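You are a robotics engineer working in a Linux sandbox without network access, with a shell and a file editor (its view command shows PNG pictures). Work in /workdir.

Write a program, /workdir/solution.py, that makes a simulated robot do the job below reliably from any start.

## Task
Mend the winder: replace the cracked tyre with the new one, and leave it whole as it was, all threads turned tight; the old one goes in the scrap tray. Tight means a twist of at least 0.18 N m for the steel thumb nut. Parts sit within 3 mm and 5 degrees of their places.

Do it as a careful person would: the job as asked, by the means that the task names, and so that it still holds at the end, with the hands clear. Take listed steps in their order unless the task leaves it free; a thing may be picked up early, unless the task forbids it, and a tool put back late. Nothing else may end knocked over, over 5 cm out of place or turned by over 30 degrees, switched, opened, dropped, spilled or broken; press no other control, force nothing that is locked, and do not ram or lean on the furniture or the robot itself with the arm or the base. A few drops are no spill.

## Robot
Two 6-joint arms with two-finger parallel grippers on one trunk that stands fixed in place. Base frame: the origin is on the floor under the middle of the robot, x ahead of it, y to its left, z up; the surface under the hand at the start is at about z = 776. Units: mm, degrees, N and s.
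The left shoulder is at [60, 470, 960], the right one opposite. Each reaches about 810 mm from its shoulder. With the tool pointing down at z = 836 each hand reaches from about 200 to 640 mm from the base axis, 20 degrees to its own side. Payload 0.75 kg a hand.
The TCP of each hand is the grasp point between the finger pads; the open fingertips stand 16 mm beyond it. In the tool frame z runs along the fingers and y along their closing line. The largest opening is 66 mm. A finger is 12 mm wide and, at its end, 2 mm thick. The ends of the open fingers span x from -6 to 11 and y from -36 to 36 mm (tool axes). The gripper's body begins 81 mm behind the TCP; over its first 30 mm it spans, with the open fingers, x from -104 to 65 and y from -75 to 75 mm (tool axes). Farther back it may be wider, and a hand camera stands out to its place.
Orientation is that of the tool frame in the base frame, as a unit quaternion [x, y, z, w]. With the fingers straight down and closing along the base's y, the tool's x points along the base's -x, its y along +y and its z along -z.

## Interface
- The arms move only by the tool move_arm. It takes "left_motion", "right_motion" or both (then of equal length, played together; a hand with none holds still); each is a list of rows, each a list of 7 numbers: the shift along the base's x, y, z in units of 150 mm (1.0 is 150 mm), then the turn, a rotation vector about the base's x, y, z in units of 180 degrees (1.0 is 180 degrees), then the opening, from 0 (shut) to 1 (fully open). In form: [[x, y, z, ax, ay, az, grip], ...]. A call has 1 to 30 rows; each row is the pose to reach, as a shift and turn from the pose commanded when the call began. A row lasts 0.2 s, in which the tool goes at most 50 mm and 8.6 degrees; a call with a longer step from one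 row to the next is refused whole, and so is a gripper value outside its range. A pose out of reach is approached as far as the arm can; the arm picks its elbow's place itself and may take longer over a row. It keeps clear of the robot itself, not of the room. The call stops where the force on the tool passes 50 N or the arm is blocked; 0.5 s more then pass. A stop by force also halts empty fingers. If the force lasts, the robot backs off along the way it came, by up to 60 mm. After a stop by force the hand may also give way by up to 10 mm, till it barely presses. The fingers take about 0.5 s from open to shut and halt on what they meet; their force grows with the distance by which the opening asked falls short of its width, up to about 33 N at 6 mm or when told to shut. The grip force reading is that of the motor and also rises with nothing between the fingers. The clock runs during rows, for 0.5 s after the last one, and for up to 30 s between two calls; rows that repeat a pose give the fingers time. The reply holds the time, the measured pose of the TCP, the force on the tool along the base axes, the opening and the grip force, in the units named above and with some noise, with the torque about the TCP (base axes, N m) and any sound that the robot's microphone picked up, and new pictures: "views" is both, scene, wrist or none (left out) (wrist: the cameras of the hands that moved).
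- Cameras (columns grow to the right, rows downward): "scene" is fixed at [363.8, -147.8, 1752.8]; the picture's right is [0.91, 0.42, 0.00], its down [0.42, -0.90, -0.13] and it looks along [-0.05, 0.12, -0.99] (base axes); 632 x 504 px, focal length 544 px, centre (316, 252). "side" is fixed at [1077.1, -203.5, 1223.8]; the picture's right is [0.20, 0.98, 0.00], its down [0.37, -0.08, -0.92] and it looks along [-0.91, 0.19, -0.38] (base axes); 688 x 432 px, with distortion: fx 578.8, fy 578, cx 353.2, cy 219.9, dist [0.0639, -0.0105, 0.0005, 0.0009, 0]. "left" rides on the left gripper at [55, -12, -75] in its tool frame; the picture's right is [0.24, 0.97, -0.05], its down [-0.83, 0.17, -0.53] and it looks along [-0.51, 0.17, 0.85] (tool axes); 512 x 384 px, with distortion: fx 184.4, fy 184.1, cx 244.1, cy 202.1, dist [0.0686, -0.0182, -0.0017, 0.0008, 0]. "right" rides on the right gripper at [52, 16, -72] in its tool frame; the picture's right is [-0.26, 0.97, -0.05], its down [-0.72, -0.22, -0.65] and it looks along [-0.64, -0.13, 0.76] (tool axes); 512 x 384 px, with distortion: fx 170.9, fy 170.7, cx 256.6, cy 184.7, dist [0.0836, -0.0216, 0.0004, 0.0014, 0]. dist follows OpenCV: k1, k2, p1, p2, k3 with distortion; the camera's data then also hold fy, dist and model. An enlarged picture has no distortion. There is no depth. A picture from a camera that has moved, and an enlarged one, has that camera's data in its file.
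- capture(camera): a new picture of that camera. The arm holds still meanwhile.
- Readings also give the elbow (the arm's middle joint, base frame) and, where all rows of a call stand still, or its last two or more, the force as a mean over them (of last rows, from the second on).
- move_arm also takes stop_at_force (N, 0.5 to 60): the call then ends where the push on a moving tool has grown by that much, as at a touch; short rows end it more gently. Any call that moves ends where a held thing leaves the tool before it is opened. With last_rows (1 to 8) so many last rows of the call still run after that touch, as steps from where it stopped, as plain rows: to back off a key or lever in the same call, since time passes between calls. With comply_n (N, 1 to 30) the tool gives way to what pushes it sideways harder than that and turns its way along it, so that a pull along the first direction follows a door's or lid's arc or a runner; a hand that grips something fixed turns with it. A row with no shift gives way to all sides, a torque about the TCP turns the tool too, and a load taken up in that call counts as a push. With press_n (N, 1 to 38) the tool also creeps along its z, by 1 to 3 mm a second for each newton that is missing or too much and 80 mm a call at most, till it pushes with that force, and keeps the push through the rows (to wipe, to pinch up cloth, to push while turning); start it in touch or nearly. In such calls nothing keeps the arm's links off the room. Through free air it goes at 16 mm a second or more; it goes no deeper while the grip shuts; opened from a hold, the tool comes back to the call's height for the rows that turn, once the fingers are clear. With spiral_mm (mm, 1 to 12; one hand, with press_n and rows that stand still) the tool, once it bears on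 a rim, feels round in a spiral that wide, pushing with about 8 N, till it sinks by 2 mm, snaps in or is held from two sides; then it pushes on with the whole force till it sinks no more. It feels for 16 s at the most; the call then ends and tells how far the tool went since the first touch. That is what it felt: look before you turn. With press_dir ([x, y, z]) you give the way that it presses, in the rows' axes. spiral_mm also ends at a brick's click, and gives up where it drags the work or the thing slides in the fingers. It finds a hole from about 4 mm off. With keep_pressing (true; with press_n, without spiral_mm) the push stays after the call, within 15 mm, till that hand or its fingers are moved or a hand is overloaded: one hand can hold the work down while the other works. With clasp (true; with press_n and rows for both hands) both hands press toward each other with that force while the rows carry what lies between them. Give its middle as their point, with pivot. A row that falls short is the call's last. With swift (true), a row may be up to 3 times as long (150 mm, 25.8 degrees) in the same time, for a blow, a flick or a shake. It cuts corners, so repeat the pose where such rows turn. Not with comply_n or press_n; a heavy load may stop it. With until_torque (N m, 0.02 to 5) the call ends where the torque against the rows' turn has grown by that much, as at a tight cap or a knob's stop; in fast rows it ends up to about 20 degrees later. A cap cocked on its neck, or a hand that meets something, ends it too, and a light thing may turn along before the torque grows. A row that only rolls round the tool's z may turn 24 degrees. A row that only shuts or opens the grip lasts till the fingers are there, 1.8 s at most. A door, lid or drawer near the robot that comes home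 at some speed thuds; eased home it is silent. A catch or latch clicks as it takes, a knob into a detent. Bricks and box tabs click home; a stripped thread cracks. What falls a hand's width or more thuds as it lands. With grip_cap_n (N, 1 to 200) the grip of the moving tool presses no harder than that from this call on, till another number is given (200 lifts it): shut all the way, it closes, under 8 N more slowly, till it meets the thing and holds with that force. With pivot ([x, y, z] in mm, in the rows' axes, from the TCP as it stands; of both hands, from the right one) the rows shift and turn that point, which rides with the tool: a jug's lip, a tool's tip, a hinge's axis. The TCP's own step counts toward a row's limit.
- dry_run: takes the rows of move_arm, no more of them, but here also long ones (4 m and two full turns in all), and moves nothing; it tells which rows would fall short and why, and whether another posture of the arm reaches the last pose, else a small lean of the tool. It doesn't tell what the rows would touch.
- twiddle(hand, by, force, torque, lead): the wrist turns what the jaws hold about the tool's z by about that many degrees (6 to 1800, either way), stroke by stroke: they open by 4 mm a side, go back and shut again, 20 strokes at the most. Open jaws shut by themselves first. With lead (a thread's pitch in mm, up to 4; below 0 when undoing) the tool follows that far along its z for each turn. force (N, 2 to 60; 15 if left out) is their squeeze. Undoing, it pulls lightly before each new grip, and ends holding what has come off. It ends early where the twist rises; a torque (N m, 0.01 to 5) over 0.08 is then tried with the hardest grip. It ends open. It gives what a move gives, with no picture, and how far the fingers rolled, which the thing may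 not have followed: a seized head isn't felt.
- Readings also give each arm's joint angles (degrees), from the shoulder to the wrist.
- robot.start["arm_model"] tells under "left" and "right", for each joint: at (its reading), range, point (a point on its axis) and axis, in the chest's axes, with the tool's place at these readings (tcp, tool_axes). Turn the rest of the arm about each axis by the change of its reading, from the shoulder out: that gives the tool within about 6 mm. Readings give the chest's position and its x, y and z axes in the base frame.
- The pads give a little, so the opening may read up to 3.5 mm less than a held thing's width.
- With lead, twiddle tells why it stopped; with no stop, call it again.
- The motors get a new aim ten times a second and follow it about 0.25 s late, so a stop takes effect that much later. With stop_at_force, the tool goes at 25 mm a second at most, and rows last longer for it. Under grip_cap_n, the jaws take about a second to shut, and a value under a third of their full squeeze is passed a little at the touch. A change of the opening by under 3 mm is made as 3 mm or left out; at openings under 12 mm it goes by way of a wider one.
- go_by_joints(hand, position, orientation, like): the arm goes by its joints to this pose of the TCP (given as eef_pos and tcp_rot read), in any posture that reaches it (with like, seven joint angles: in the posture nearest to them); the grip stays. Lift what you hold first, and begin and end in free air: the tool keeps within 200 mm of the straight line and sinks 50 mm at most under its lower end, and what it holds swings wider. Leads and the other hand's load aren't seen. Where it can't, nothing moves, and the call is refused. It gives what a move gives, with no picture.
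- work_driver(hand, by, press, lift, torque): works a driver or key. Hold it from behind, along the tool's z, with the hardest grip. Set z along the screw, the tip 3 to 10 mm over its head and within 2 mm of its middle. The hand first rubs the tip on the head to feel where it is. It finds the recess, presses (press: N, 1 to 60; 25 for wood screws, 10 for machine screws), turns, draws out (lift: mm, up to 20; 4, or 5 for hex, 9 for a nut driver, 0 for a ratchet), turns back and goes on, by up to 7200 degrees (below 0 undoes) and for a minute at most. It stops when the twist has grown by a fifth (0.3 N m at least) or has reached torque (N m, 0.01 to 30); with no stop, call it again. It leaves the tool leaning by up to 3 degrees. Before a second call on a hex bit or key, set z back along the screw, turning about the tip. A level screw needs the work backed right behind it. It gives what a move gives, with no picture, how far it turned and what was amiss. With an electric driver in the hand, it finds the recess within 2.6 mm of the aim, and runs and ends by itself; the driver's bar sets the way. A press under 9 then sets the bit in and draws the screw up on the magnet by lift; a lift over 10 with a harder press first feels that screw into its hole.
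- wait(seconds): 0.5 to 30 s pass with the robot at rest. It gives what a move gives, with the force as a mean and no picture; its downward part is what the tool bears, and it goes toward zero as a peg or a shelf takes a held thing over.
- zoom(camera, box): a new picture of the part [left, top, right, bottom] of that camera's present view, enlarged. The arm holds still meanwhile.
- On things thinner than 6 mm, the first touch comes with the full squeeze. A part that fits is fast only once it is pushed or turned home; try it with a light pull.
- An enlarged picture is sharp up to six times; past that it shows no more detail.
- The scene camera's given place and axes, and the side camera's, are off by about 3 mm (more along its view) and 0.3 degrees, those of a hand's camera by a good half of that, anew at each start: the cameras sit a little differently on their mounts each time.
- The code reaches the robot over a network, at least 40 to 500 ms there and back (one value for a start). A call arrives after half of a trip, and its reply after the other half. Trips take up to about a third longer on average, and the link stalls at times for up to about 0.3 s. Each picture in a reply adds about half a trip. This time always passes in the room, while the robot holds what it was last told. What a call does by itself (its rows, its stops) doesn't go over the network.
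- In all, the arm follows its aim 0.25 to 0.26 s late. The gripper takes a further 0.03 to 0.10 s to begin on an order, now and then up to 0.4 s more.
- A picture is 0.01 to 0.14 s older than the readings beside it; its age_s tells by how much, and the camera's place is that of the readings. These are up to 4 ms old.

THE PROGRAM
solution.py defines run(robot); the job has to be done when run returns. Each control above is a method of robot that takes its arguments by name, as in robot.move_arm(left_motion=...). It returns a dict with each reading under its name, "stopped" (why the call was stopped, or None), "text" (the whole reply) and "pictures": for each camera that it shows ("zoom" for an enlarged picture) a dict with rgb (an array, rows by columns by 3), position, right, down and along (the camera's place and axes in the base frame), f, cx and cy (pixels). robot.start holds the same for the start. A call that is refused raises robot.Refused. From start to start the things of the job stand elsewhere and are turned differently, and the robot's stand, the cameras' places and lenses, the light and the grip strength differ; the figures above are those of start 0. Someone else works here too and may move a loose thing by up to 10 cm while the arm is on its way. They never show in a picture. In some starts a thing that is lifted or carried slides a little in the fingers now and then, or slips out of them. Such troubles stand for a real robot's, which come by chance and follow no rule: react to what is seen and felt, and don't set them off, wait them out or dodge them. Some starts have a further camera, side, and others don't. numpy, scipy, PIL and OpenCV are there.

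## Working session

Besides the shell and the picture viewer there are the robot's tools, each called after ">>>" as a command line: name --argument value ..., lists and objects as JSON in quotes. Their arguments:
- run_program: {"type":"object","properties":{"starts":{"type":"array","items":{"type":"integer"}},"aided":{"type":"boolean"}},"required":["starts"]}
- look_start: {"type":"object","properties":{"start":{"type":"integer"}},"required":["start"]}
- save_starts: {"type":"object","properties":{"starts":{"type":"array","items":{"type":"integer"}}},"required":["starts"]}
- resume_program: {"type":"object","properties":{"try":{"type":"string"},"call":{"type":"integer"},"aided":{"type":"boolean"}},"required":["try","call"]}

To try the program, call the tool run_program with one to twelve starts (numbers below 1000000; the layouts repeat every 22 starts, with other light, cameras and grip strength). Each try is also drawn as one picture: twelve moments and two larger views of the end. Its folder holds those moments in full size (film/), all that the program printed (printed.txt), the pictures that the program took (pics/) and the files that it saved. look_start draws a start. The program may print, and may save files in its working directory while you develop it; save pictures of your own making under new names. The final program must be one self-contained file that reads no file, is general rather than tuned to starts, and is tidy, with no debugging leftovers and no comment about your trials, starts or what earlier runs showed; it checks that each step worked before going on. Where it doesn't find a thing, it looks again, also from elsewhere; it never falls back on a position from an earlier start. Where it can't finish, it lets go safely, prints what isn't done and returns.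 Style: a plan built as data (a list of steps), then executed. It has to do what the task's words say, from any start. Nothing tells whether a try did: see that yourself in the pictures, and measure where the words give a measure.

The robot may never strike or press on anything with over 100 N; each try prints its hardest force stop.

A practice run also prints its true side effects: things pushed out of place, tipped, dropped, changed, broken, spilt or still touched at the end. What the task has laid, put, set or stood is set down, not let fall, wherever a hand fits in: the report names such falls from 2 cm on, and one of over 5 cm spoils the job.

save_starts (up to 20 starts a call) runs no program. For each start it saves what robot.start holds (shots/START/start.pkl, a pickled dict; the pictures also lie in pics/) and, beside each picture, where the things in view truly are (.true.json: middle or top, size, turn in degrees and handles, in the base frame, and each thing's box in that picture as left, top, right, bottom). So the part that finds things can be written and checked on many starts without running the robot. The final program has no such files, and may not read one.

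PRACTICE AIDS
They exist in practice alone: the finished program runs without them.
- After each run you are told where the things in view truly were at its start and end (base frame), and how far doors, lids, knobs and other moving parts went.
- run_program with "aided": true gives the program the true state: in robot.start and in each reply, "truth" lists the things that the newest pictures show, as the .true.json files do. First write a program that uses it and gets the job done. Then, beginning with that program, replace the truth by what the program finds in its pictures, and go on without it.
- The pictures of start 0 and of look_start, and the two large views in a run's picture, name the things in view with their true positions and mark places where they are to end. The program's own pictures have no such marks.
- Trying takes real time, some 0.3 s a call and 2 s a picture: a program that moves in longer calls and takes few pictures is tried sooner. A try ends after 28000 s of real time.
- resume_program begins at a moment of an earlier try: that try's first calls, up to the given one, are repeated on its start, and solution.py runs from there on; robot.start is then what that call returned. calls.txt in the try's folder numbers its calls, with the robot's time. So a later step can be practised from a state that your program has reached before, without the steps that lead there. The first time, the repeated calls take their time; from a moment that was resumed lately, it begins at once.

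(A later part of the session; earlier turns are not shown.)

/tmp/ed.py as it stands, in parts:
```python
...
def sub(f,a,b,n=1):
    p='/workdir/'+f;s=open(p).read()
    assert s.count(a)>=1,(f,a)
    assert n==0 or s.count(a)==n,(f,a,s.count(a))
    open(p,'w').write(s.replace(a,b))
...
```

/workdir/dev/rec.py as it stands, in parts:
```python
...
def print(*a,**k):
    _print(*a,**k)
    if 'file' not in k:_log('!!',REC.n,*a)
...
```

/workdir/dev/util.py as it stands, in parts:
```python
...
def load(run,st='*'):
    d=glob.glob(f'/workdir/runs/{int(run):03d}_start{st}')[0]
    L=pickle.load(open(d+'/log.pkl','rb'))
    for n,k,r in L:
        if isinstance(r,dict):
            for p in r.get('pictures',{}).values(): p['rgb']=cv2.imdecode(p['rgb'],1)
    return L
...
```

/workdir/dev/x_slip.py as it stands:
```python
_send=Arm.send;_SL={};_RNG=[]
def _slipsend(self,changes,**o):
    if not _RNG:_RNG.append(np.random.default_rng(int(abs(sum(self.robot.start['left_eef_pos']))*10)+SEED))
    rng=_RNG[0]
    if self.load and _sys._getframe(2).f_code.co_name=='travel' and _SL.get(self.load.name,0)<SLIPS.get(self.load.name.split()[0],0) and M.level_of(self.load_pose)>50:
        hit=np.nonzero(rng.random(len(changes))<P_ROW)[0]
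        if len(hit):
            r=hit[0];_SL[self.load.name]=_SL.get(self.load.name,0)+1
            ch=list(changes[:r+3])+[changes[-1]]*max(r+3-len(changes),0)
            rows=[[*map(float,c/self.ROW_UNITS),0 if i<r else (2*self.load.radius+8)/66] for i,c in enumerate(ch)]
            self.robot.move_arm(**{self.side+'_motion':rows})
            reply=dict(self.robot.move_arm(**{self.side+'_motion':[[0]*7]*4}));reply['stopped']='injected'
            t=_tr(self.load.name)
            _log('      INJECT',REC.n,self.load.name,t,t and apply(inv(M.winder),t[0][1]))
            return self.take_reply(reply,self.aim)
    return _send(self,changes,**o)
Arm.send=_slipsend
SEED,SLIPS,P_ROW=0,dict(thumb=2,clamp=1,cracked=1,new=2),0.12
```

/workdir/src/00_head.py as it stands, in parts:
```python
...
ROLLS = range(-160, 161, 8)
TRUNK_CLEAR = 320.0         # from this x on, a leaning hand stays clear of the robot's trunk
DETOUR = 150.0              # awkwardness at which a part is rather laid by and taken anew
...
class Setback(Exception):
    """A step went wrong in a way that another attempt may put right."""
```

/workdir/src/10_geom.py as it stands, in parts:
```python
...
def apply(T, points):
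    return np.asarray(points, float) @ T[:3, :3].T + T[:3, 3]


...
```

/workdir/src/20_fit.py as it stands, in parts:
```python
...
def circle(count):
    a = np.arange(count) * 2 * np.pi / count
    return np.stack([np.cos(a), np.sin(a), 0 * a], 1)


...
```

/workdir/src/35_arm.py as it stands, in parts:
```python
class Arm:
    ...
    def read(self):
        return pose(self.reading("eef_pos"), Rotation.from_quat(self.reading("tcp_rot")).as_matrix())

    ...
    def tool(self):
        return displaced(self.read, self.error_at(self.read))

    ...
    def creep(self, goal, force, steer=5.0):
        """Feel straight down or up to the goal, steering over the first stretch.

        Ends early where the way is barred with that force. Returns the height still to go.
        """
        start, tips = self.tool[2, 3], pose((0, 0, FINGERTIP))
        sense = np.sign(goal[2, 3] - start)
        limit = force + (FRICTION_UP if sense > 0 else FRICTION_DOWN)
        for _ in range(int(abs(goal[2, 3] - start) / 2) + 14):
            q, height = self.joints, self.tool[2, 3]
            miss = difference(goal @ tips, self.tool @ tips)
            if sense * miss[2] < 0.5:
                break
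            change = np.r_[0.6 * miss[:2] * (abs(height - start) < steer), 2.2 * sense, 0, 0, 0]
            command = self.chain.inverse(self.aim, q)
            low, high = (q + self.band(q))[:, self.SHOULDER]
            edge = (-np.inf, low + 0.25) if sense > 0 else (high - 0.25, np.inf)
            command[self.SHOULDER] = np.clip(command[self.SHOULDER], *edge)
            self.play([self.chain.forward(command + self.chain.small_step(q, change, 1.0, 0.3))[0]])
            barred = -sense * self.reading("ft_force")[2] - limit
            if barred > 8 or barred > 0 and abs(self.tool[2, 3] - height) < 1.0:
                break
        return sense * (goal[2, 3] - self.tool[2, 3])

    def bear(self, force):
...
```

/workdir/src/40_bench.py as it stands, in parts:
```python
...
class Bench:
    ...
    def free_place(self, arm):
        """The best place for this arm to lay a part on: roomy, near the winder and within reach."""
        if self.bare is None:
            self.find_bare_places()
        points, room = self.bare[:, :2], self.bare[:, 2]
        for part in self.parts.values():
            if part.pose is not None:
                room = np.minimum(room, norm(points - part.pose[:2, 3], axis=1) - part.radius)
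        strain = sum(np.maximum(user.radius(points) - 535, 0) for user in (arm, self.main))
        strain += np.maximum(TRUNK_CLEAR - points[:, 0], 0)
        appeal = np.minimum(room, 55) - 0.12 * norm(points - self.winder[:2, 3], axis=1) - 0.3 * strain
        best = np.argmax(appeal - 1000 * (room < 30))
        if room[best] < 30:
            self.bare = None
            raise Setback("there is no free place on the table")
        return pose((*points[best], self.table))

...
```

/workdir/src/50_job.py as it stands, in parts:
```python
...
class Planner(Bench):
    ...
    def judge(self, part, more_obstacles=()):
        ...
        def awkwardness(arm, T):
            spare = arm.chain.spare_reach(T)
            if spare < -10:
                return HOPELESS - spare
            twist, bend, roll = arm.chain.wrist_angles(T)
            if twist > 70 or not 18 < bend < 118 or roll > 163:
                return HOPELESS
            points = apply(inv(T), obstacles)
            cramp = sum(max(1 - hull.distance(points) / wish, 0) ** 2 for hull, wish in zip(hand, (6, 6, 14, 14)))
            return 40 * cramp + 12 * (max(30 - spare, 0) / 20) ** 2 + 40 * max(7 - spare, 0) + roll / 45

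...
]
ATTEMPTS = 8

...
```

```bash
cd /workdir && cat src/28_chart.py src/30_chain.py dev/rec.py dev/sum.py dev/x_body.py; ls runs | tail -20
```

```text
# ---------------------------------------------------------------- the table seen from above

class Chart:
    """A view redrawn from straight above at one height. Its colours are relative to the table's."""
    CELL = 2.0

    def __init__(self, view, height):
        x, y = np.meshgrid(np.arange(180, 760, self.CELL), np.arange(-560, 560, self.CELL), indexing="ij")
        self.points = np.dstack([x, y, np.full(x.shape, height)])
        self.seen = view.shows(self.points.reshape(-1, 3)).reshape(x.shape)
        colour = log_colour(view.sample(view.project(self.points)))
        middle = self.seen & (np.abs(x - 490) < 140) & (np.abs(y) < 330)
        samples = colour[middle if middle.sum() > 500 else np.ones_like(middle)]
        self.table = np.median(samples[samples[:, 0] > np.median(samples[:, 0]) - 0.15], axis=0)
        self.colour = colour - self.table

    def stencil(self, radius):
        """Cell offsets in mm, as complex numbers, for a kernel of this radius."""
        span = np.arange(-int(radius / self.CELL), int(radius / self.CELL) + 1) * self.CELL
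        return span[:, None] + 1j * span

    def peaks(self, score, count):
        top = (score == ndimage.maximum_filter(score, 11)) & (score > 0) & self.seen
        return list(self.points[top][np.argsort(-score[top])[:count]])

    def oblong(self, shade, half):
        """The pose of the oblong of this half size that the shaded cells fill best, and how well they do."""
        weights, fits = ((np.clip(shade, 0, 1) - 0.5) * self.seen).astype(np.float32), []
        for yaw in range(0, 180, 4):
            cells = self.stencil(norm(half) + 14) * np.exp(-1j * np.radians(yaw))
            beyond = np.maximum(np.abs(cells.real) - half[0], np.abs(cells.imag) - half[1])
            inner, border = np.clip(-beyond / 8, 0, 1), np.clip(beyond / 8, 0, 1) * (beyond < 14)
            kernel = inner / inner.sum() - border / border.sum()
            scores = cv2.filter2D(weights, -1, kernel)
            fits.append((scores.max(), yaw, scores.argmax(), kernel))
        score, yaw, cell, kernel = max(fits)
        in_view = cv2.filter2D(self.seen / 2, -1, np.abs(kernel)).flat[cell]
        return pose(self.points.reshape(-1, 3)[cell], turn(UP, yaw)), score / max(in_view, 0.25)

    def winder_guesses(self):
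        """The two poses of the winder that suit the best blue oblong of its size."""
        plate = winder_body()[0]
        blue = -(self.colour[..., 1] + self.colour[..., 2] + 0.1) / 0.25
        place = self.oblong(blue, (plate.high - plate.low)[:2] / 2)[0]
        return [place @ pose(R=turn(UP, more)) @ pose(-(plate.high + plate.low) / 2) for more in (0, 180)]

    def tray(self):
        """The pose of the red tray, or None."""
        place, score = self.oblong((self.colour[..., 2] - 0.26) / 0.2, TRAY_HALF)
        return place if score > 0.7 else None

    def rounds(self, radius, tint, count):
        """The likeliest places of a round thing of this radius and colour."""
        cells = self.stencil(radius + 5)
        rim = np.exp(-0.5 * ((np.abs(cells) - radius) / 1.8) ** 2)
        wanted = rim / rim.sum() * np.exp(2j * np.angle(cells))
        across, slant = cv2.split(edge_directions(self.colour, 0.04) * self.seen[..., None])
        roundness = cv2.filter2D(slant, -1, wanted.imag) - cv2.filter2D(across, -1, wanted.real)
        face = (np.abs(cells) > 0.6 * radius) & (np.abs(cells) < 0.92 * radius)
        return self.peaks(roundness * likeness(cv2.filter2D(self.colour, -1, face / face.sum()), tint), count)

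    def news(self, earlier, radius, tint, count):
        """The likeliest places of a thing of this radius and colour that an earlier chart doesn't show."""
        bounds = [limit(earlier.colour, (3, 3, 1)) for limit in (ndimage.minimum_filter, ndimage.maximum_filter)]
        change = norm((self.colour - np.clip(self.colour, *bounds)) / (0.15, 0.15, 0.1), axis=2)
        score = np.minimum(change, 1) ** 2 * (0.3 + likeness(self.colour, tint)) * self.seen
        return self.peaks(cv2.GaussianBlur(score, (0, 0), 0.55 * radius / self.CELL) - 0.08, count)

    def clutter(self):
        """The cells whose colour isn't the table's."""
        return self.seen & np.any(np.abs(cv2.blur(self.colour, (3, 3))) > (0.6, 0.13, 0.09), axis=2)

    def room(self, near):
        """Each cell's distance from clutter and from the edges of the table that bears the given point."""
        def distances(free):
            return ndimage.distance_transform_edt(np.pad(free, 1))[1:-1, 1:-1] * self.CELL

        edges = norm(edge_directions(cv2.GaussianBlur(self.colour, (0, 0), 1.2), 0.035), axis=2)
        bare = self.seen & ~self.clutter()
        patches = ndimage.label(distances(bare & (edges < 0.5)) > 10)[0]
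        offset = self.points - near
        behind = (norm(offset, axis=2) < 180) & (offset[..., 0] > 0.3 * np.abs(offset[..., 1]))
        cells = np.argwhere(np.isin(patches, patches[behind & (patches > 0)]) | behind)
        top = cv2.fillConvexPoly(np.zeros(bare.shape, np.uint8), cv2.convexHull(cells[:, ::-1]), 1)
        return distances(bare & (edges < 0.8) & (top > 0))

    def wood(self):
        """The places that have the colour of the spare tyre's board."""
        return self.points[self.seen & (self.colour[..., 1] > 0.16) & (self.colour[..., 0] > -0.55)]


def likeness(colour, tint):
    return np.exp(-0.5 * (((colour - tint) / (0.5, 0.3, 0.2)) ** 2).sum(-1))


# ---------------------------------------------------------------- arms

class Chain:
    """An arm's kinematics, in the frame of its readings. Angles are in degrees."""
    JOINTS = [0, 1, 3, 4, 5, 6]
    WEIGHTS = np.array([1, 1, 1, 5, 5, 5.0])

    def __init__(self, start, side):
        model = start["arm_model"][side]
        chest = pose(start["chest position"], np.array(start["chest axes"], float).T)
        self.at = np.array(model["at"], float)[self.JOINTS]
        self.range = np.array(model["range"], float)[self.JOINTS]
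        self.points = apply(chest, np.array(model["point"])[self.JOINTS])
        self.axes = unit(np.array(model["axis"], float)[self.JOINTS] @ chest[:3, :3].T)
        tool_axes = Rotation.from_matrix(np.array(model["tool_axes"], float).T).as_matrix()
        self.tool = chest @ pose(model["tcp"], tool_axes)
        self.shoulder = self.points[1]
        self.stretch = norm(self.points[2] - self.shoulder) + norm(self.points[4] - self.points[2])
        self.roll_sense = np.sign(self.axes[5] @ self.tool[:3, 2])
        self.hand = norm(self.tool[:3, 3] - self.points[4])

    def forward(self, q):
        """The tool's pose and its Jacobian."""
        T, axes, points = np.eye(4), [], []
        for axis, point, degrees in zip(self.axes, self.points, q - self.at):
            axes.append(T[:3, :3] @ axis)
            points.append(apply(T, point))
            R = turn(axis, degrees)
            T = T @ pose(point - R @ point, R)
        T = T @ self.tool
        return T, np.vstack([np.radians(np.cross(axes, T[:3, 3] - points)).T, np.transpose(axes)])

    def inverse(self, T, q):
        q = np.array(q, float)
        for _ in range(40):
            now, J = self.forward(q)
            error = difference(T, now) * self.WEIGHTS
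            if norm(error) < 0.005:
                break
            J = J * self.WEIGHTS[:, None]
            step = np.linalg.solve(J.T @ J + 1e-3 * np.eye(6), J.T @ error)
            q += step * min(1.0, 15 / np.abs(step).max())
        return q

    def small_step(self, q, change, stiffness, damping):
        """The joints' moves for a small change of pose; a low stiffness lets the tool's turn give way."""
        weights = np.repeat([1.0, stiffness], 3)
        J = self.forward(q)[1] * weights[:, None]
        return np.linalg.solve(J.T @ J + np.diag(np.ones(6) * damping) ** 2, J.T @ (change * weights))

    def spare_reach(self, T):
        return self.stretch - norm(apply(T, (0, 0, -self.hand)) - self.shoulder)

    def wrist_angles(self, T):
        """Roughly how far this pose twists the forearm, bends the wrist and rolls it."""
        way = apply(T, (0, 0, -self.hand)) - self.shoulder
        level = unit((-way[1], way[0], 0))
        forearm = turn(level, np.degrees(np.arccos(min(norm(way) / self.stretch, 1)))) @ way
        hinge = cross(forearm, T[:3, 2])
        return angle(level, hinge), angle(forearm, T[:3, 2]), angle(hinge, T[:3, 1])

    def within_reach(self, T):
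        """The pose, leaning outwards about the fingertips as far as the arm's length demands."""
        tips = pose(apply(T, (0, 0, FINGERTIP)))
        lean = tips @ pose(R=turn(unit(np.cross(tips[:3, 3] - self.shoulder, UP)), 0.25)) @ inv(tips)
        for _ in range(200):
            if self.spare_reach(T) > 5:
                break
            T = lean @ T
        return T
# ---- dev recorder ----
import pickle as _pk, traceback as _tb, sys as _sys, os as _os, time as _time
np.set_printoptions(precision=1,suppress=True,linewidth=250)
_LOG=None
def _log(*a): print(*a,file=_LOG,flush=True)
class _Rec:
    def __init__(s,robot):
        s._r=robot; s.start=robot.start; s.Refused=robot.Refused; s.log=[('start',{},s._pack(robot.start))]; s.n=0; s.truth={}
    def _pack(s,r):
        if not isinstance(r,dict): return r
        r=dict(r)
        r['pictures']={c:{**p,'rgb':None} for c,p in (r.get('pictures') or {}).items()}
        return r
    def __getattr__(s,n):
        f=getattr(s._r,n)
        def g(**k):
            try: r=f(**k)
            except s.Refused as e: _log('REFUSED',n,e); raise
            s.n+=1; s.log.append((n,k,s._pack(r)))
            for t in r.get('truth') or []: s.truth[t['name']]=t
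            if r.get('stopped'): _log('      STOP',r['stopped'])
            for l in r['text'].split('\n'):
                if 'sound' in l or 'heard' in l: _log('      SOUND',l)
            return r
        return g
_FITS=[]
def _wrap(cls,name,after):
    f=getattr(cls,name)
    def g(self,*a,**k):
        n=REC.n
        r=f(self,*a,**k); t=after(self,r,n,*a,**k)
        if t: _log(f'{REC.n:4d} {name}',*t)
        return r
    setattr(cls,name,g)
def _rel(T):
    W=M.winder if M.winder is not None else pose()
    return f'{T[:3,3]-W[:3,3]} tilt {np.degrees(T[:2,2])}'
def _st(a): return f"{a.side[0]} {_rel(a.tool)} j6 {a.joints[5]:.0f} F{a.reading('ft_force')} tw {a.twist():.2f} w {a.width} sp {a.chain.spare_reach(a.read):.0f}"
_fit=fit
def fit(view,solids,T,freedom,*a,**k):
    r=_fit(view,solids,T,freedom,*a,**k);who=_sys._getframe(1).f_code.co_name
    for d in(2,3,4):
        if who in('match','<genexpr>','<listcomp>'):who=_sys._getframe(d).f_code.co_name
    if who=='recognise' and _FITS and _FITS[-1]['n']==REC.n:
        if _FITS[-1]['merit']<merit(r):_FITS[-1].update(pose=r.pose,support=r.support,merit=merit(r))
        return r
    if not hasattr(view,'png'): view.png=cv2.imencode('.png',view.rgb)[1]
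    _FITS.append(dict(n=REC.n,who=who,view={k:v for k,v in view.__dict__.items() if k not in('rgb','smooth')},solids=solids,T=T,freedom=freedom,a=a,k=k,pose=r.pose,support=r.support,merit=merit(r)))
    _log(f'{REC.n:4d}    fit#{len(_FITS)-1} {who} {r.support:.2f} {r.weakest:.2f} n{r.length:.0f} moved {(inv(T)@r.pose)[:3,3]} {rotvec(sized(r.pose,1/norm(r.pose[:3,0]))[:3,:3]@sized(T,1/norm(T[:3,0]))[:3,:3].T)}')
    return r
def _hold(a): H=inv(a.hold);return f'in hand {H[:3,3]} {np.degrees(H[:2,2])}'
_wrap(Arm,'settle',lambda s,r,n,g,*a:(REC.n-n,'calls miss',difference(g,s.tool),_st(s)))
_wrap(Arm,'travel',lambda s,r,n,*g,**k:('miss',difference(g[-1],s.tool),_st(s)))
_wrap(Arm,'creep',lambda s,r,n,*g,**k:(REC.n-n,'calls left %.1f'%r,_st(s)))
_wrap(Arm,'roll',lambda s,r,n,*g,**k:('%.0f'%r,_st(s)))
_wrap(Arm,'wring',lambda s,r,n,*g,**k:(_st(s),))
_wrap(Arm,'set_grip',lambda s,r,n,*g,**k:(_st(s),s.reading('finger_force')))
_wrap(Bench,'sight',lambda s,r,n,a,*g,**k:('err',a.error,'W',s.winder[:3,3],'%.1f'%heading(s.winder[:,0])))
_wrap(Bench,'calibrate',lambda s,r,n,a:REC.n>n and ('table %.1f size %.3f'%(s.table,s.size),'mount',a.mount[:3,3]))
_wrap(Arm,'calibrate_camera',lambda a,r,n:('mount',a.mount[:3,3]))
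_wrap(Bench,'inspect_load',lambda s,r,n,a:(_hold(a),_rel(a.tool@inv(a.hold))))
_wrap(Bench,'gauge',lambda s,r,n,*a:(_rel(r.pose),'level %.2f'%s.level_of(r.pose)))
_wrap(Planner,'best_grasp',lambda s,r,n,p,*a,**k:(r[0].side,r[1:],p.name,_rel(s.place_of(p)),'%.0f'%angle(s.place_of(p)[:3,2],UP),_tr(p.name)))
_wrap(Arm,'bear',lambda s,r,n,f:(f,_st(s)))
_wrap(Bench,'recognise',lambda s,r,n,v,p,*a:(p.name,None if r is None else (apply(r.pose,p.middle),'%.0f'%angle(r.pose[:3,2],UP),'%.2f %.2f'%r[1:3]),_tr(p.name)))
def _tr(name): return [('TRUE',t.get('centre'),t.get('tilt')) for k,t in REC.truth.items() if name in k]
def _state(m):
    ps=list(m.parts.values())
    return dict(m={k:v for k,v in m.__dict__.items() if k not in('robot','arms','fixed','parts','body','main','nut')},fixed={k:{a:b for a,b in v.__dict__.items() if a not in('smooth','png')} for k,v in m.fixed.items()},
        arms=[{k:(v.name if k=='load' and v else v) for k,v in a.__dict__.items() if k not in('robot','chain','lens','reply')} for a in m.arms],
        main=m.arms.index(m.main) if m.__dict__.get('main') else None,
        parts={p.name:{k:v for k,v in p.__dict__.items() if k in('pose','level')} for p in ps})
_carry=carry_out;_CK={}
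def carry_out(m,step):
    global M;M=m;i=_PLAN.index(step)
    _CK[i]=(REC.n,_pk.dumps(_state(m)));_log(f'== {i} {step.what} call {REC.n}');t=_time.process_time()
    if i==STOP_AT: raise SystemExit
    r=_carry(m,step);_log('   cpu %.0f'%(_time.process_time()-t))
    for k,t in REC.truth.items():
        if k in('steel thumb nut','brass clamp disc','cracked tyre','new tyre','table bobbin winder') and (not step.parts or step.parts[0] in k or 'winder' in k):_log('   truth',k,t.get('centre'),t.get('yaw'),t.get('tilt'))
    return r
_print=print
def print(*a,**k):
    _print(*a,**k)
    if 'file' not in k:_log('!!',REC.n,*a)
_run=run;_PLAN=list(PLAN)
def run(robot):
    global REC,_LOG,Mender
    _LOG=open('trace.txt','w');REC=rec=_Rec(robot);first=dict(robot.start)
    try:
        if RESUME:
            first,ck=_pk.load(open(f'/workdir/runs/{RESUME[0]}/ck.pkl','rb'));rec.n,st=ck[RESUME[1]];st=_pk.loads(st)
            now,rec.start=rec.start,first;m=Mender(rec);m.__dict__.update(st['m'])
            for a,d in zip(m.arms,st['arms']):
                a.__dict__.update(d);a.load=m.parts.get(a.load);a.reply=now if 'left_eef_pos' in now else None
            if m.arms[0].reply is None:
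                r=rec.wait(seconds=.5)
                for a in m.arms:a.reply=r
            for k,d in st['fixed'].items():m.fixed[k].__dict__.update(d);m.fixed[k].smooth=cv2.GaussianBlur(d['rgb'].astype(np.float32),(0,0),.8)
            if st.get('main') is not None:m.main=m.arms[st['main']]
            for n,d in st['parts'].items():m.parts[n].__dict__.update(d)
            PLAN[:]=_PLAN[RESUME[1]:];Mender=lambda r:m
        _run(rec)
    except SystemExit: pass
    except Exception: print(_tb.format_exc())
    finally:
        _pk.dump(rec.log,open('log.pkl','wb'));_pk.dump((first,_CK),open('ck.pkl','wb'))
        plain=lambda s:(type(s).__name__,s.__dict__)
        for f in _FITS:f['solids']=[plain(s) for s in f['solids']];f['view']['screens']=[(plain(s),w) for s,w in f['view']['screens']]
        _pk.dump(_FITS,open('fits.pkl','wb'))
# sum.py RUNNO : one line per start
import sys,glob,re,pickle,numpy as np
for d in sorted(glob.glob(f'/workdir/runs/{int(sys.argv[1]):03d}_start*'),key=lambda d:int(d.split('start')[-1])):
    tr=open(d+'/trace.txt').read()
    W=[(np.array(eval(a)),float(b)) for a,b in re.findall(r'truth table bobbin winder (\[.*?\]) (\S+)',tr)]
    st=[int(x) for x in re.findall(r'== \d+ .* call (\d+)',tr)]
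    print(d.split('/')[-1],'calls',np.diff(st),'drift',[int(np.linalg.norm(w[0]-W[0][0])) for w in W[1:2]+W[7:10]],W and W[-1][1]-W[0][1],'cpu',sum(map(int,re.findall(r'cpu (\d+)',tr))))
    for l in tr.split('\n'):
        if (l.startswith('!!') and 'is mended' not in l) or 'SOUND' in l or 'REFUSED' in l or 'INJECT' in l or ('STOP' in l and 'torque grew' not in l):print('     ',l.strip()[:170])
def _run(robot):
    global M
    rng=np.random.default_rng(0);out=[]
    M=m=Mender(robot);m.park();a=m.arms[0];a.travel(a.over(pose((380,200,880)),pose(R=DOWN)))
    while len(out)<700:
        p=np.array([rng.uniform(200,360),rng.uniform(-200,420),790])
        R=turn(UP,a.bearing(p)+rng.uniform(-160,160))@turn(LEFT,-rng.uniform(-38,46))@DOWN;T=pose(p,R)
        tw,b,r=a.chain.wrist_angles(T)
        if a.chain.spare_reach(T)<10 or tw>70 or not 18<b<118 or r>163:continue
        rep=robot.dry_run(left_motion=[[*map(float,difference(X,a.aim)/a.ROW_UNITS),1] for X in(T,)])
        out.append((T,rep['text']))
    _pk.dump((out,a.chain.shoulder,a.chain.hand,a.chain.stretch),open('body.pkl','wb'))
021_start21
021_start24
022_start15
022_start16
022_start19
022_start21
022_start3
022_start4
022_start6
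022_start7
023_start16
023_start19
023_start3
023_start31
023_start32
023_start4
023_start6
023_start7
024_start19
025_start19
```

```bash
cd /workdir && cat > /tmp/b.py <<'E'
import pickle,numpy as np,collections
out,sh,hand,st=pickle.load(open('runs/025_start19/body.pkl','rb'))
print(collections.Counter(t[:160] if 'body' not in t else 'body' for T,t in out).most_common(3))
print([t for T,t in out if 'body' in t][:2])
X=np.array([[*T[:3,3],T[0,2],T[1,2],'body' in t] for T,t in out])
np.set_printoptions(precision=2,suppress=True,linewidth=200)
import matplotlib;matplotlib.use('Agg');import matplotlib.pyplot as P
f,a=P.subplots(1,2,figsize=(14,7))
a[0].scatter(X[:,0],X[:,1],c=X[:,5],cmap='bwr',s=8);
a[1].scatter(X[:,0]-150*X[:,3],X[:,1]-150*X[:,4],c=X[:,5],cmap='bwr',s=8);P.savefig('m.png',dpi=70)
E
python3 /tmp/b.py
```

```text
[('every row is in reach', 527), ('body', 171), ('left hand would fall short: row 1 (row 1: joint 6 at its end (1 is at the shoulder); short by 30.0 mm and 23.0 degrees; another posture of the arm reaches the l', 1)]
["left hand would fall short: row 1 (row 1: the arm would meet the robot's body; short by 56.0 mm and 37.0 degrees; no clear posture reaches the last pose from here; it does with the tool turned by [-2.0, 13.0, -6.0] degrees about the base axes)", "left hand would fall short: row 1 (row 1: the arm would meet the robot's body; short by 55.0 mm and 3.0 degrees; no clear posture reaches the last pose from here)"]Traceback (most recent call last):
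  File "/tmp/b.py", line 7, in <module>
    import matplotlib;matplotlib.use('Agg');import matplotlib.pyplot as P
    ^^^^^^^^^^^^^^^^^
ModuleNotFoundError: No module named 'matplotlib'
```

```bash
cd /workdir && grep -n -B25 -A8 "left 27.9" runs/023_start4/trace.txt | cut -c1-230
```

```text
216- 196    fit#48 calibrate_camera 0.95 0.20 n121 moved [ 1.8 -0.8  1.5] [ 0. -0. -0.]
217- 196 calibrate_camera mount [ 45.1 -14.1 -74.4]
218- 197    fit#49 sight 0.82 0.65 n189 moved [-4.2 -0.  -1.1] [ 0.5 -0.6 -1.1]
219- 197 sight err [ 0.   0.   1.1 -0.8 -0.1  0. ] W [ 400.5 -143.   778.3] -100.7
220- 197 calibrate table 778.3 size 1.041 mount [ 45.1 -14.1 -74.4]
221- 199 travel miss [ 0.4  0.9 -2.3  0.3 -0.3 -0.2] l [-65.9  45.7 106.3] tilt [ 36.3 -16.1] j6 76 F[  6.9 -21.4  -3. ] tw -0.00 w 38.9 sp 69
222- 200    fit#50 recognise 0.76 0.66 n152 moved [-2.7 -2.1  3.2] [1.4 1.1 0. ]
223- 200 recognise thumb nut (array([339.7, -97.4, 783.2]), '179', '0.77 0.67') [('TRUE', [340.0, -100.0, 784.0], 180)]
224- 201 best_grasp left (24, 44) thumb nut [-60.7  45.5  13.6] tilt [-0.6  1.1] 179 [('TRUE', [340.0, -100.0, 784.0], 180)]
225- 202 travel miss [-1.2  0.2 -1.9  0.3 -0.1 -0.4] l [-66.   50.6 105.9] tilt [ 30.9 -25.2] j6 63 F[  5.1 -18.9  -4.6] tw -0.06 w 38.9 sp 98
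226- 203 travel miss [-0.9 -0.2  0.2 -0.1  0.1 -0.2] l [-66.3  51.   39.4] tilt [ 31. -25.] j6 75 F[-1.3 -0.8  4.1] tw -0.01 w 38.9 sp 102
227- 204    fit#51 recognise 0.71 0.45 n149 moved [ 0.5  1.2 -0.3] [-0.3 -0.5 -0. ]
228- 204 recognise thumb nut (array([340.4, -98.7, 783.5]), '179', '0.71 0.45') [('TRUE', [340.0, -100.0, 784.0], 180)]
229- 206 settle 2 calls miss [-0.1  0.6 -0.7  0.2 -0.   0.1] l [-66.5  49.   34.7] tilt [ 30.8 -25.4] j6 75 F[-2.9  7.   0.2] tw -0.07 w 38.9 sp 101
230- 207    fit#52 recognise 0.72 0.50 n148 moved [-0.1 -0.1  0. ] [-0.1  0.   0. ]
231- 207 recognise thumb nut (array([340.3, -98.6, 783.5]), '179', '0.72 0.50') [('TRUE', [340.0, -100.0, 784.0], 180)]
232- 208 travel miss [-0.7  0.4 -0.5  0.1  0.1 -0.2] l [-66.   49.3  21.4] tilt [ 31.  -25.1] j6 78 F[-1.1 -0.5  3.9] tw -0.01 w 38.9 sp 100
233- 210 settle 2 calls miss [ 0.  -0.7  0.3  0.2 -0.2  0.1] l [-66.7  50.4  18.6] tilt [ 30.6 -25.4] j6 78 F[  3.8 -10.2  -2.3] tw 0.04 w 38.9 sp 102
234- 211 set_grip l [-67.1  50.6  18.2] tilt [ 30.4 -25.4] j6 78 F[ 3.2 -5.3 -0.3] tw -0.07 w 24.1 sp 102 33.5
235- 212 travel miss [ 1.  -1.8  1.9 -0.1 -0.2 -0. ] l [-68.1  52.4 102.1] tilt [ 30.3 -25.4] j6 61 F[-0.2  0.8 -7.8] tw -0.05 w 23.8 sp 100
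236- 214 travel miss [ 0.7 -0.1  1.6 -0.1 -0.4 -0.2] l [-98.1 133.7 102.4] tilt [27.4 21.9] j6 -66 F[-5.7 21.5 -0.6] tw -0.02 w 23.8 sp 25
237- 216 travel miss [-0.6  0.8 -0.3  0.1 -0.1 -0.4] l [-96.8 132.8  52.4] tilt [27.6 21.8] j6 -62 F[ 1.1 -5.3  3.1] tw -0.11 w 23.8 sp 29
238- 217    fit#53 inspect_load 0.63 0.40 n112 moved [-0.5  0.2 -0.2] [-0.1  0.2  0.2]
239- 217 inspect_load in hand [-4.3 -0.1  9.8] [39.9 -0.2] [-94.8 134.5  42. ] tilt [44.3 35.4]
240- 218 travel miss [-0.2  0.5 -7.   0.3  0.1 -0.4] l [-97.  133.4  40.6] tilt [27.6 21.8] j6 -61 F[-0.2 -1.9  3.9] tw -0.11 w 23.8 sp 30
241: 246 creep 28 calls left 27.9 l [-97.  133.4  40.5] tilt [27.6 21.8] j6 -61 F[ 0.6 -1.   3.9] tw -0.07 w 23.8 sp 30
242- 247 bear 0 l [-93.9 121.1  94.2] tilt [27.7 21.4] j6 -67 F[-0.1  4.3 -6.2] tw -0.03 w 23.8 sp 15
243- 248 set_grip l [-93.8 120.8  95.1] tilt [27.7 21.4] j6 -67 F[-2.7 10.  -0.7] tw -0.03 w 38.9 sp 14 0.0
244- 249 travel miss [ -3.5  11.4 -25.4   3.4   1.    0.5] l [-90.3 109.4 160.5] tilt [28.7 18.4] j6 -75 F[-4.2 20.2 -2. ] tw -0.04 w 38.9 sp 2
245- 250    fit#54 recognise 0.13 0.05 n79 moved [ 3.1 -6.9 20.4] [-1.6  2.2  0.5]
246- 250 recognise thumb nut None [('TRUE', [288.0, -38.0, 784.0], 0)]
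247-!! 250 lay the thumb nut aside: the thumb nut is not where it was
248- 252 travel miss [-3.8 11.1  1.5 -0.9 -0.3 -0.1] l [-96.7 649.1 220.3] tilt [-0.3  0.9] j6 4 F[-9.  -1.5 -7. ] tw 0.00 w 38.9 sp 263
249- 254    fit#55 recognise 0.16 0.07 n121 moved [-3.4 -1.6 -1. ] [ 2.6 -0.5  0. ]
```

```bash
cd /workdir && cat > /tmp/b.py <<'E'
import pickle,numpy as np,collections,cv2
out,sh,hand,st=pickle.load(open('runs/025_start19/body.pkl','rb'))
X=np.array([[*T[:3,3],T[0,2],T[1,2],'body' in t] for T,t in out])
print(sh,hand,st)
im=np.full((800,1500,3),255,np.uint8)
for k,L in enumerate((0,150,hand)):
    for r in X:
        x,y=r[0]-L*r[3],r[1]-L*r[4]
        cv2.circle(im,(int(k*500+x),int(y+280)),3,(0,0,255) if r[5] else (255,0,0),-1)
    for g in (100,200,300,400):cv2.line(im,(k*500+g,0),(k*500+g,800),(180,180,180))
cv2.line(im,(0,280),(1500,280),(0,0,0))
cv2.imwrite('m.png',im)
E
python3 /tmp/b.py; grep -h " creep " runs/02[0-3]*/trace.txt | awk '{print $3}' | sort -n | uniq -c | tr '\n' ';'
```

```text
[ 59.9 469.9 960. ] 199.81513956655033 605.8504421852072
     59 0;     18 1;     73 2;     87 3;     91 4;     88 5;     74 6;     38 7;      9 8;     13 9;      5 10;      7 11;     11 12;      5 13;      2 14;      2 15;      1 28;
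```

View /workdir/m.png

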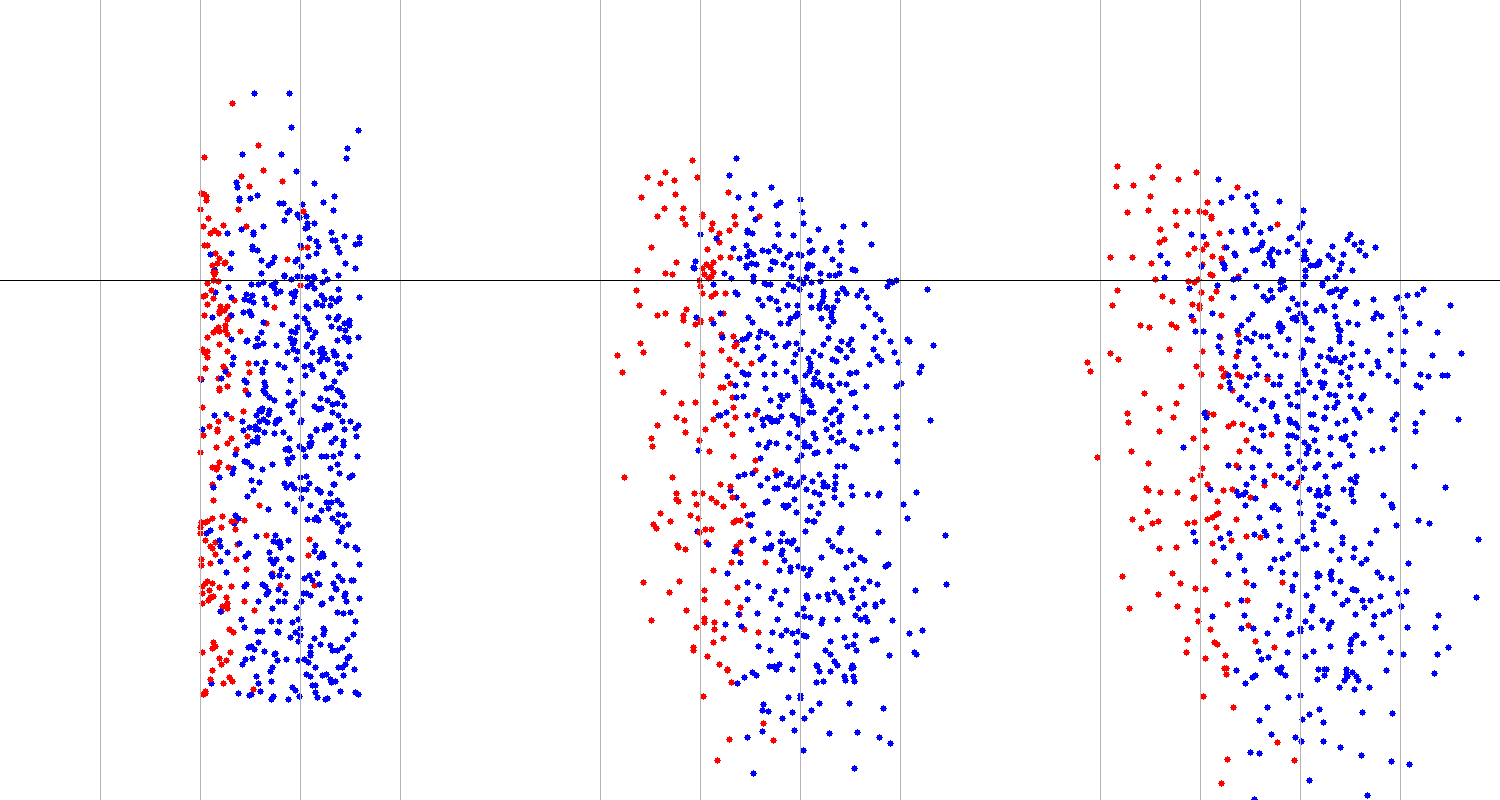

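```bash
cd /workdir && cat > /tmp/b.py <<'E'
import pickle,numpy as np,itertools
out,sh,hand,st=pickle.load(open('runs/025_start19/body.pkl','rb'))
Ts=np.array([T for T,t in out]);b=np.array(['body' in t for T,t in out])
res=[]
for z0,z1,hx0,hx1,hy in itertools.product((-60,-81,-100,-120),(-120,-150,-180,-200),(0,-40,-70,-104),(0,30,65),(0,40,75)):
    c=np.array(list(itertools.product((hx0,hx1),(-hy,hy),(z0,z1))))
    m=(Ts[:,0,:3]@c.T).min(1)+Ts[:,0,3]
    th=m[b].max()
    res.append(((m[~b]<th).sum(),th,z0,z1,hx0,hx1,hy, m[~b].min()))
for r in sorted(res)[:12]:print(r)
print([r for r in res if r[2:7]==(-81,-200,-104,65,75)])
print(sorted(r for r in res if r[4:7]==(0,0,0))[:3])
E
python3 /tmp/b.py; python3 - <<'E'
import json,glob,numpy as np
for n in range(22):
    f=glob.glob(f'/workdir/shots/{n}/**/*scene*.true.json',recursive=True)[0]
    d=json.load(open(f));d=d if isinstance(d,list) else d.get('things',d)
    print(n,[(t['name'][:10],t.get('centre') or t.get('middle')) for t in d if t['name'] in('new tyre','cracked tyre') or 'tray' in t['name']])
E
```

```text
(np.int64(42), np.float64(191.61344379187466), -60, -180, -40, 30, 40, np.float64(139.12761338912026))
(np.int64(47), np.float64(240.75087088415393), -60, -150, 0, 0, 0, np.float64(193.722152942848))
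(np.int64(48), np.float64(238.6533265302819), -60, -180, 0, 0, 0, np.float64(173.95790357491808))
(np.int64(49), np.float64(196.69473467844875), -60, -150, -40, 30, 40, np.float64(152.80200528315856))
(np.int64(51), np.float64(244.59816893959143), -81, -150, 0, 0, 0, np.float64(193.722152942848))
(np.int64(52), np.float64(191.61344379187466), -60, -200, -40, 30, 40, np.float64(126.78305815615457))
(np.int64(53), np.float64(191.61344379187466), -60, -120, -70, 30, 40, np.float64(125.66378531830968))
(np.int64(56), np.float64(238.6533265302819), -60, -200, 0, 0, 0, np.float64(160.78173732963148))
(np.int64(61), np.float64(154.16850111287843), -60, -180, -70, 65, 75, np.float64(100.61010567428892))
(np.int64(65), np.float64(230.74807685461437), -81, -120, -40, 30, 0, np.float64(160.0435078300514))
(np.int64(65), np.float64(234.1033399669627), -100, -120, -40, 30, 0, np.float64(160.0435078300514))
(np.int64(65), np.float64(236.64235664294466), -60, -120, -40, 0, 0, np.float64(160.0435078300514))
[(np.int64(115), np.float64(159.42853454116275), -81, -200, -104, 65, 75, np.float64(78.20001100184837))]
[(np.int64(47), np.float64(240.75087088415393), -60, -150, 0, 0, 0, np.float64(193.722152942848)), (np.int64(48), np.float64(238.6533265302819), -60, -180, 0, 0, 0, np.float64(173.95790357491808)), (np.int64(51), np.float64(244.59816893959143), -81, -150, 0, 0, 0, np.float64(193.722152942848))]
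0 [('new tyre', [471.0, -271.0, 789.0]), ('cracked ty', [406.0, -57.0, 819.0]), ('scrap tray', [472.0, 136.0, 787.0])]
1 [('new tyre', [431.0, -165.0, 788.0]), ('cracked ty', [394.0, 22.0, 818.0]), ('scrap tray', [496.0, 206.0, 786.0])]
2 [('new tyre', [469.0, -190.0, 792.0]), ('cracked ty', [458.0, -33.0, 823.0]), ('scrap tray', [521.0, 194.0, 791.0])]
3 [('new tyre', [376.0, 261.0, 784.0]), ('cracked ty', [437.0, 26.0, 816.0]), ('scrap tray', [354.0, -227.0, 781.0])]
4 [('new tyre', [396.0, 79.0, 790.0]), ('cracked ty', [408.0, -134.0, 822.0]), ('scrap tray', [387.0, -368.0, 787.0])]
5 [('new tyre', [495.0, 213.0, 789.0]), ('cracked ty', [410.0, -21.0, 819.0]), ('scrap tray', [447.0, -215.0, 787.0])]
6 [('new tyre', [360.0, 152.0, 781.0]), ('cracked ty', [347.0, -92.0, 815.0]), ('scrap tray', [360.0, -283.0, 781.0])]
7 [('new tyre', [483.0, 266.0, 795.0]), ('cracked ty', [400.0, 77.0, 833.0]), ('scrap tray', [462.0, -168.0, 801.0])]
8 [('new tyre', [450.0, -251.0, 789.0]), ('cracked ty', [418.0, -66.0, 818.0]), ('scrap tray', [449.0, 199.0, 787.0])]
9 [('new tyre', [550.0, 206.0, 795.0]), ('cracked ty', [426.0, -38.0, 834.0]), ('scrap tray', [418.0, -258.0, 800.0])]
10 [('new tyre', [458.0, -172.0, 792.0]), ('cracked ty', [349.0, 15.0, 821.0]), ('scrap tray', [389.0, 234.0, 790.0])]
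11 [('new tyre', [461.0, 95.0, 802.0]), ('cracked ty', [403.0, -150.0, 834.0]), ('scrap tray', [403.0, -350.0, 800.0])]
12 [('new tyre', [403.0, -160.0, 793.0]), ('cracked ty', [419.0, -3.0, 825.0]), ('scrap tray', [448.0, 184.0, 790.0])]
13 [('new tyre', [577.0, 179.0, 800.0]), ('cracked ty', [419.0, -12.0, 832.0]), ('scrap tray', [453.0, -225.0, 798.0])]
14 [('new tyre', [382.0, 61.0, 792.0]), ('cracked ty', [477.0, -62.0, 821.0]), ('scrap tray', [394.0, -299.0, 790.0])]
15 [('new tyre', [582.0, 181.0, 785.0]), ('cracked ty', [477.0, 64.0, 815.0]), ('scrap tray', [461.0, -124.0, 784.0])]
16 [('new tyre', [481.0, -206.0, 795.0]), ('cracked ty', [429.0, 11.0, 827.0]), ('scrap tray', [507.0, 247.0, 792.0])]
17 [('new tyre', [546.0, -243.0, 786.0]), ('cracked ty', [418.0, -14.0, 816.0]), ('scrap tray', [461.0, 234.0, 785.0])]
18 [('new tyre', [402.0, 277.0, 796.0]), ('cracked ty', [440.0, 34.0, 828.0]), ('scrap tray', [396.0, -143.0, 794.0])]
19 [('new tyre', [397.0, -257.0, 785.0]), ('cracked ty', [412.0, -31.0, 817.0]), ('scrap tray', [396.0, 204.0, 782.0])]
20 [('new tyre', [532.0, 179.0, 799.0]), ('cracked ty', [454.0, -81.0, 830.0]), ('scrap tray', [501.0, -266.0, 797.0])]
21 [('new tyre', [523.0, 223.0, 787.0]), ('cracked ty', [432.0, 50.0, 817.0]), ('scrap tray', [526.0, -179.0, 785.0])]
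```

```bash
cd /workdir && cat > /tmp/e.py <<'E'
exec(open('/workdir/dev/ed.py').read())
sub('src/00_head.py',"TRUNK_CLEAR = 320.0         # from this x on, a leaning hand stays clear of the robot's trunk","TRUNK_CLEAR = 250.0         # with its axis beyond this x, the hand's body is clear of the robot's trunk")
sub('src/40_bench.py',"strain += np.maximum(TRUNK_CLEAR - points[:, 0], 0)","strain += 2 * np.maximum(TRUNK_CLEAR + 70 - points[:, 0], 0)")
sub('src/50_job.py',"""            return 40 * cramp + 12""","""            cramp += (max(TRUNK_CLEAR - apply(T, [(0, 0, -60), (0, 0, -150)])[:, 0].min(), 0) / 25) ** 2
            return 40 * cramp + 12""")
sub('src/35_arm.py',"""                break
        return sense * (goal[2, 3] - self.tool[2, 3])""","""                break
        else:
            raise Setback(f"the {self.side} arm doesn't get there")
        return sense * (goal[2, 3] - self.tool[2, 3])""")
sub('src/50_job.py',"ATTEMPTS = 8","ATTEMPTS = 10")
E
cat dev/ed.py; python3 /tmp/e.py && EXTRA=dev/x_slip.py ./build.sh
```

```text
import re
def sub(f,a,b,n=1):
    p='/workdir/'+f;s=open(p).read()
    assert s.count(a)>=1,(f,a)
    assert n==0 or s.count(a)==n,(f,a,s.count(a))
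    open(p,'w').write(s.replace(a,b))
def between(f,a,b,new):
    p='/workdir/'+f;s=open(p).read();i=s.index(a);j=s.index(b,i)
    open(p,'w').write(s[:i]+new+s[j:])
```

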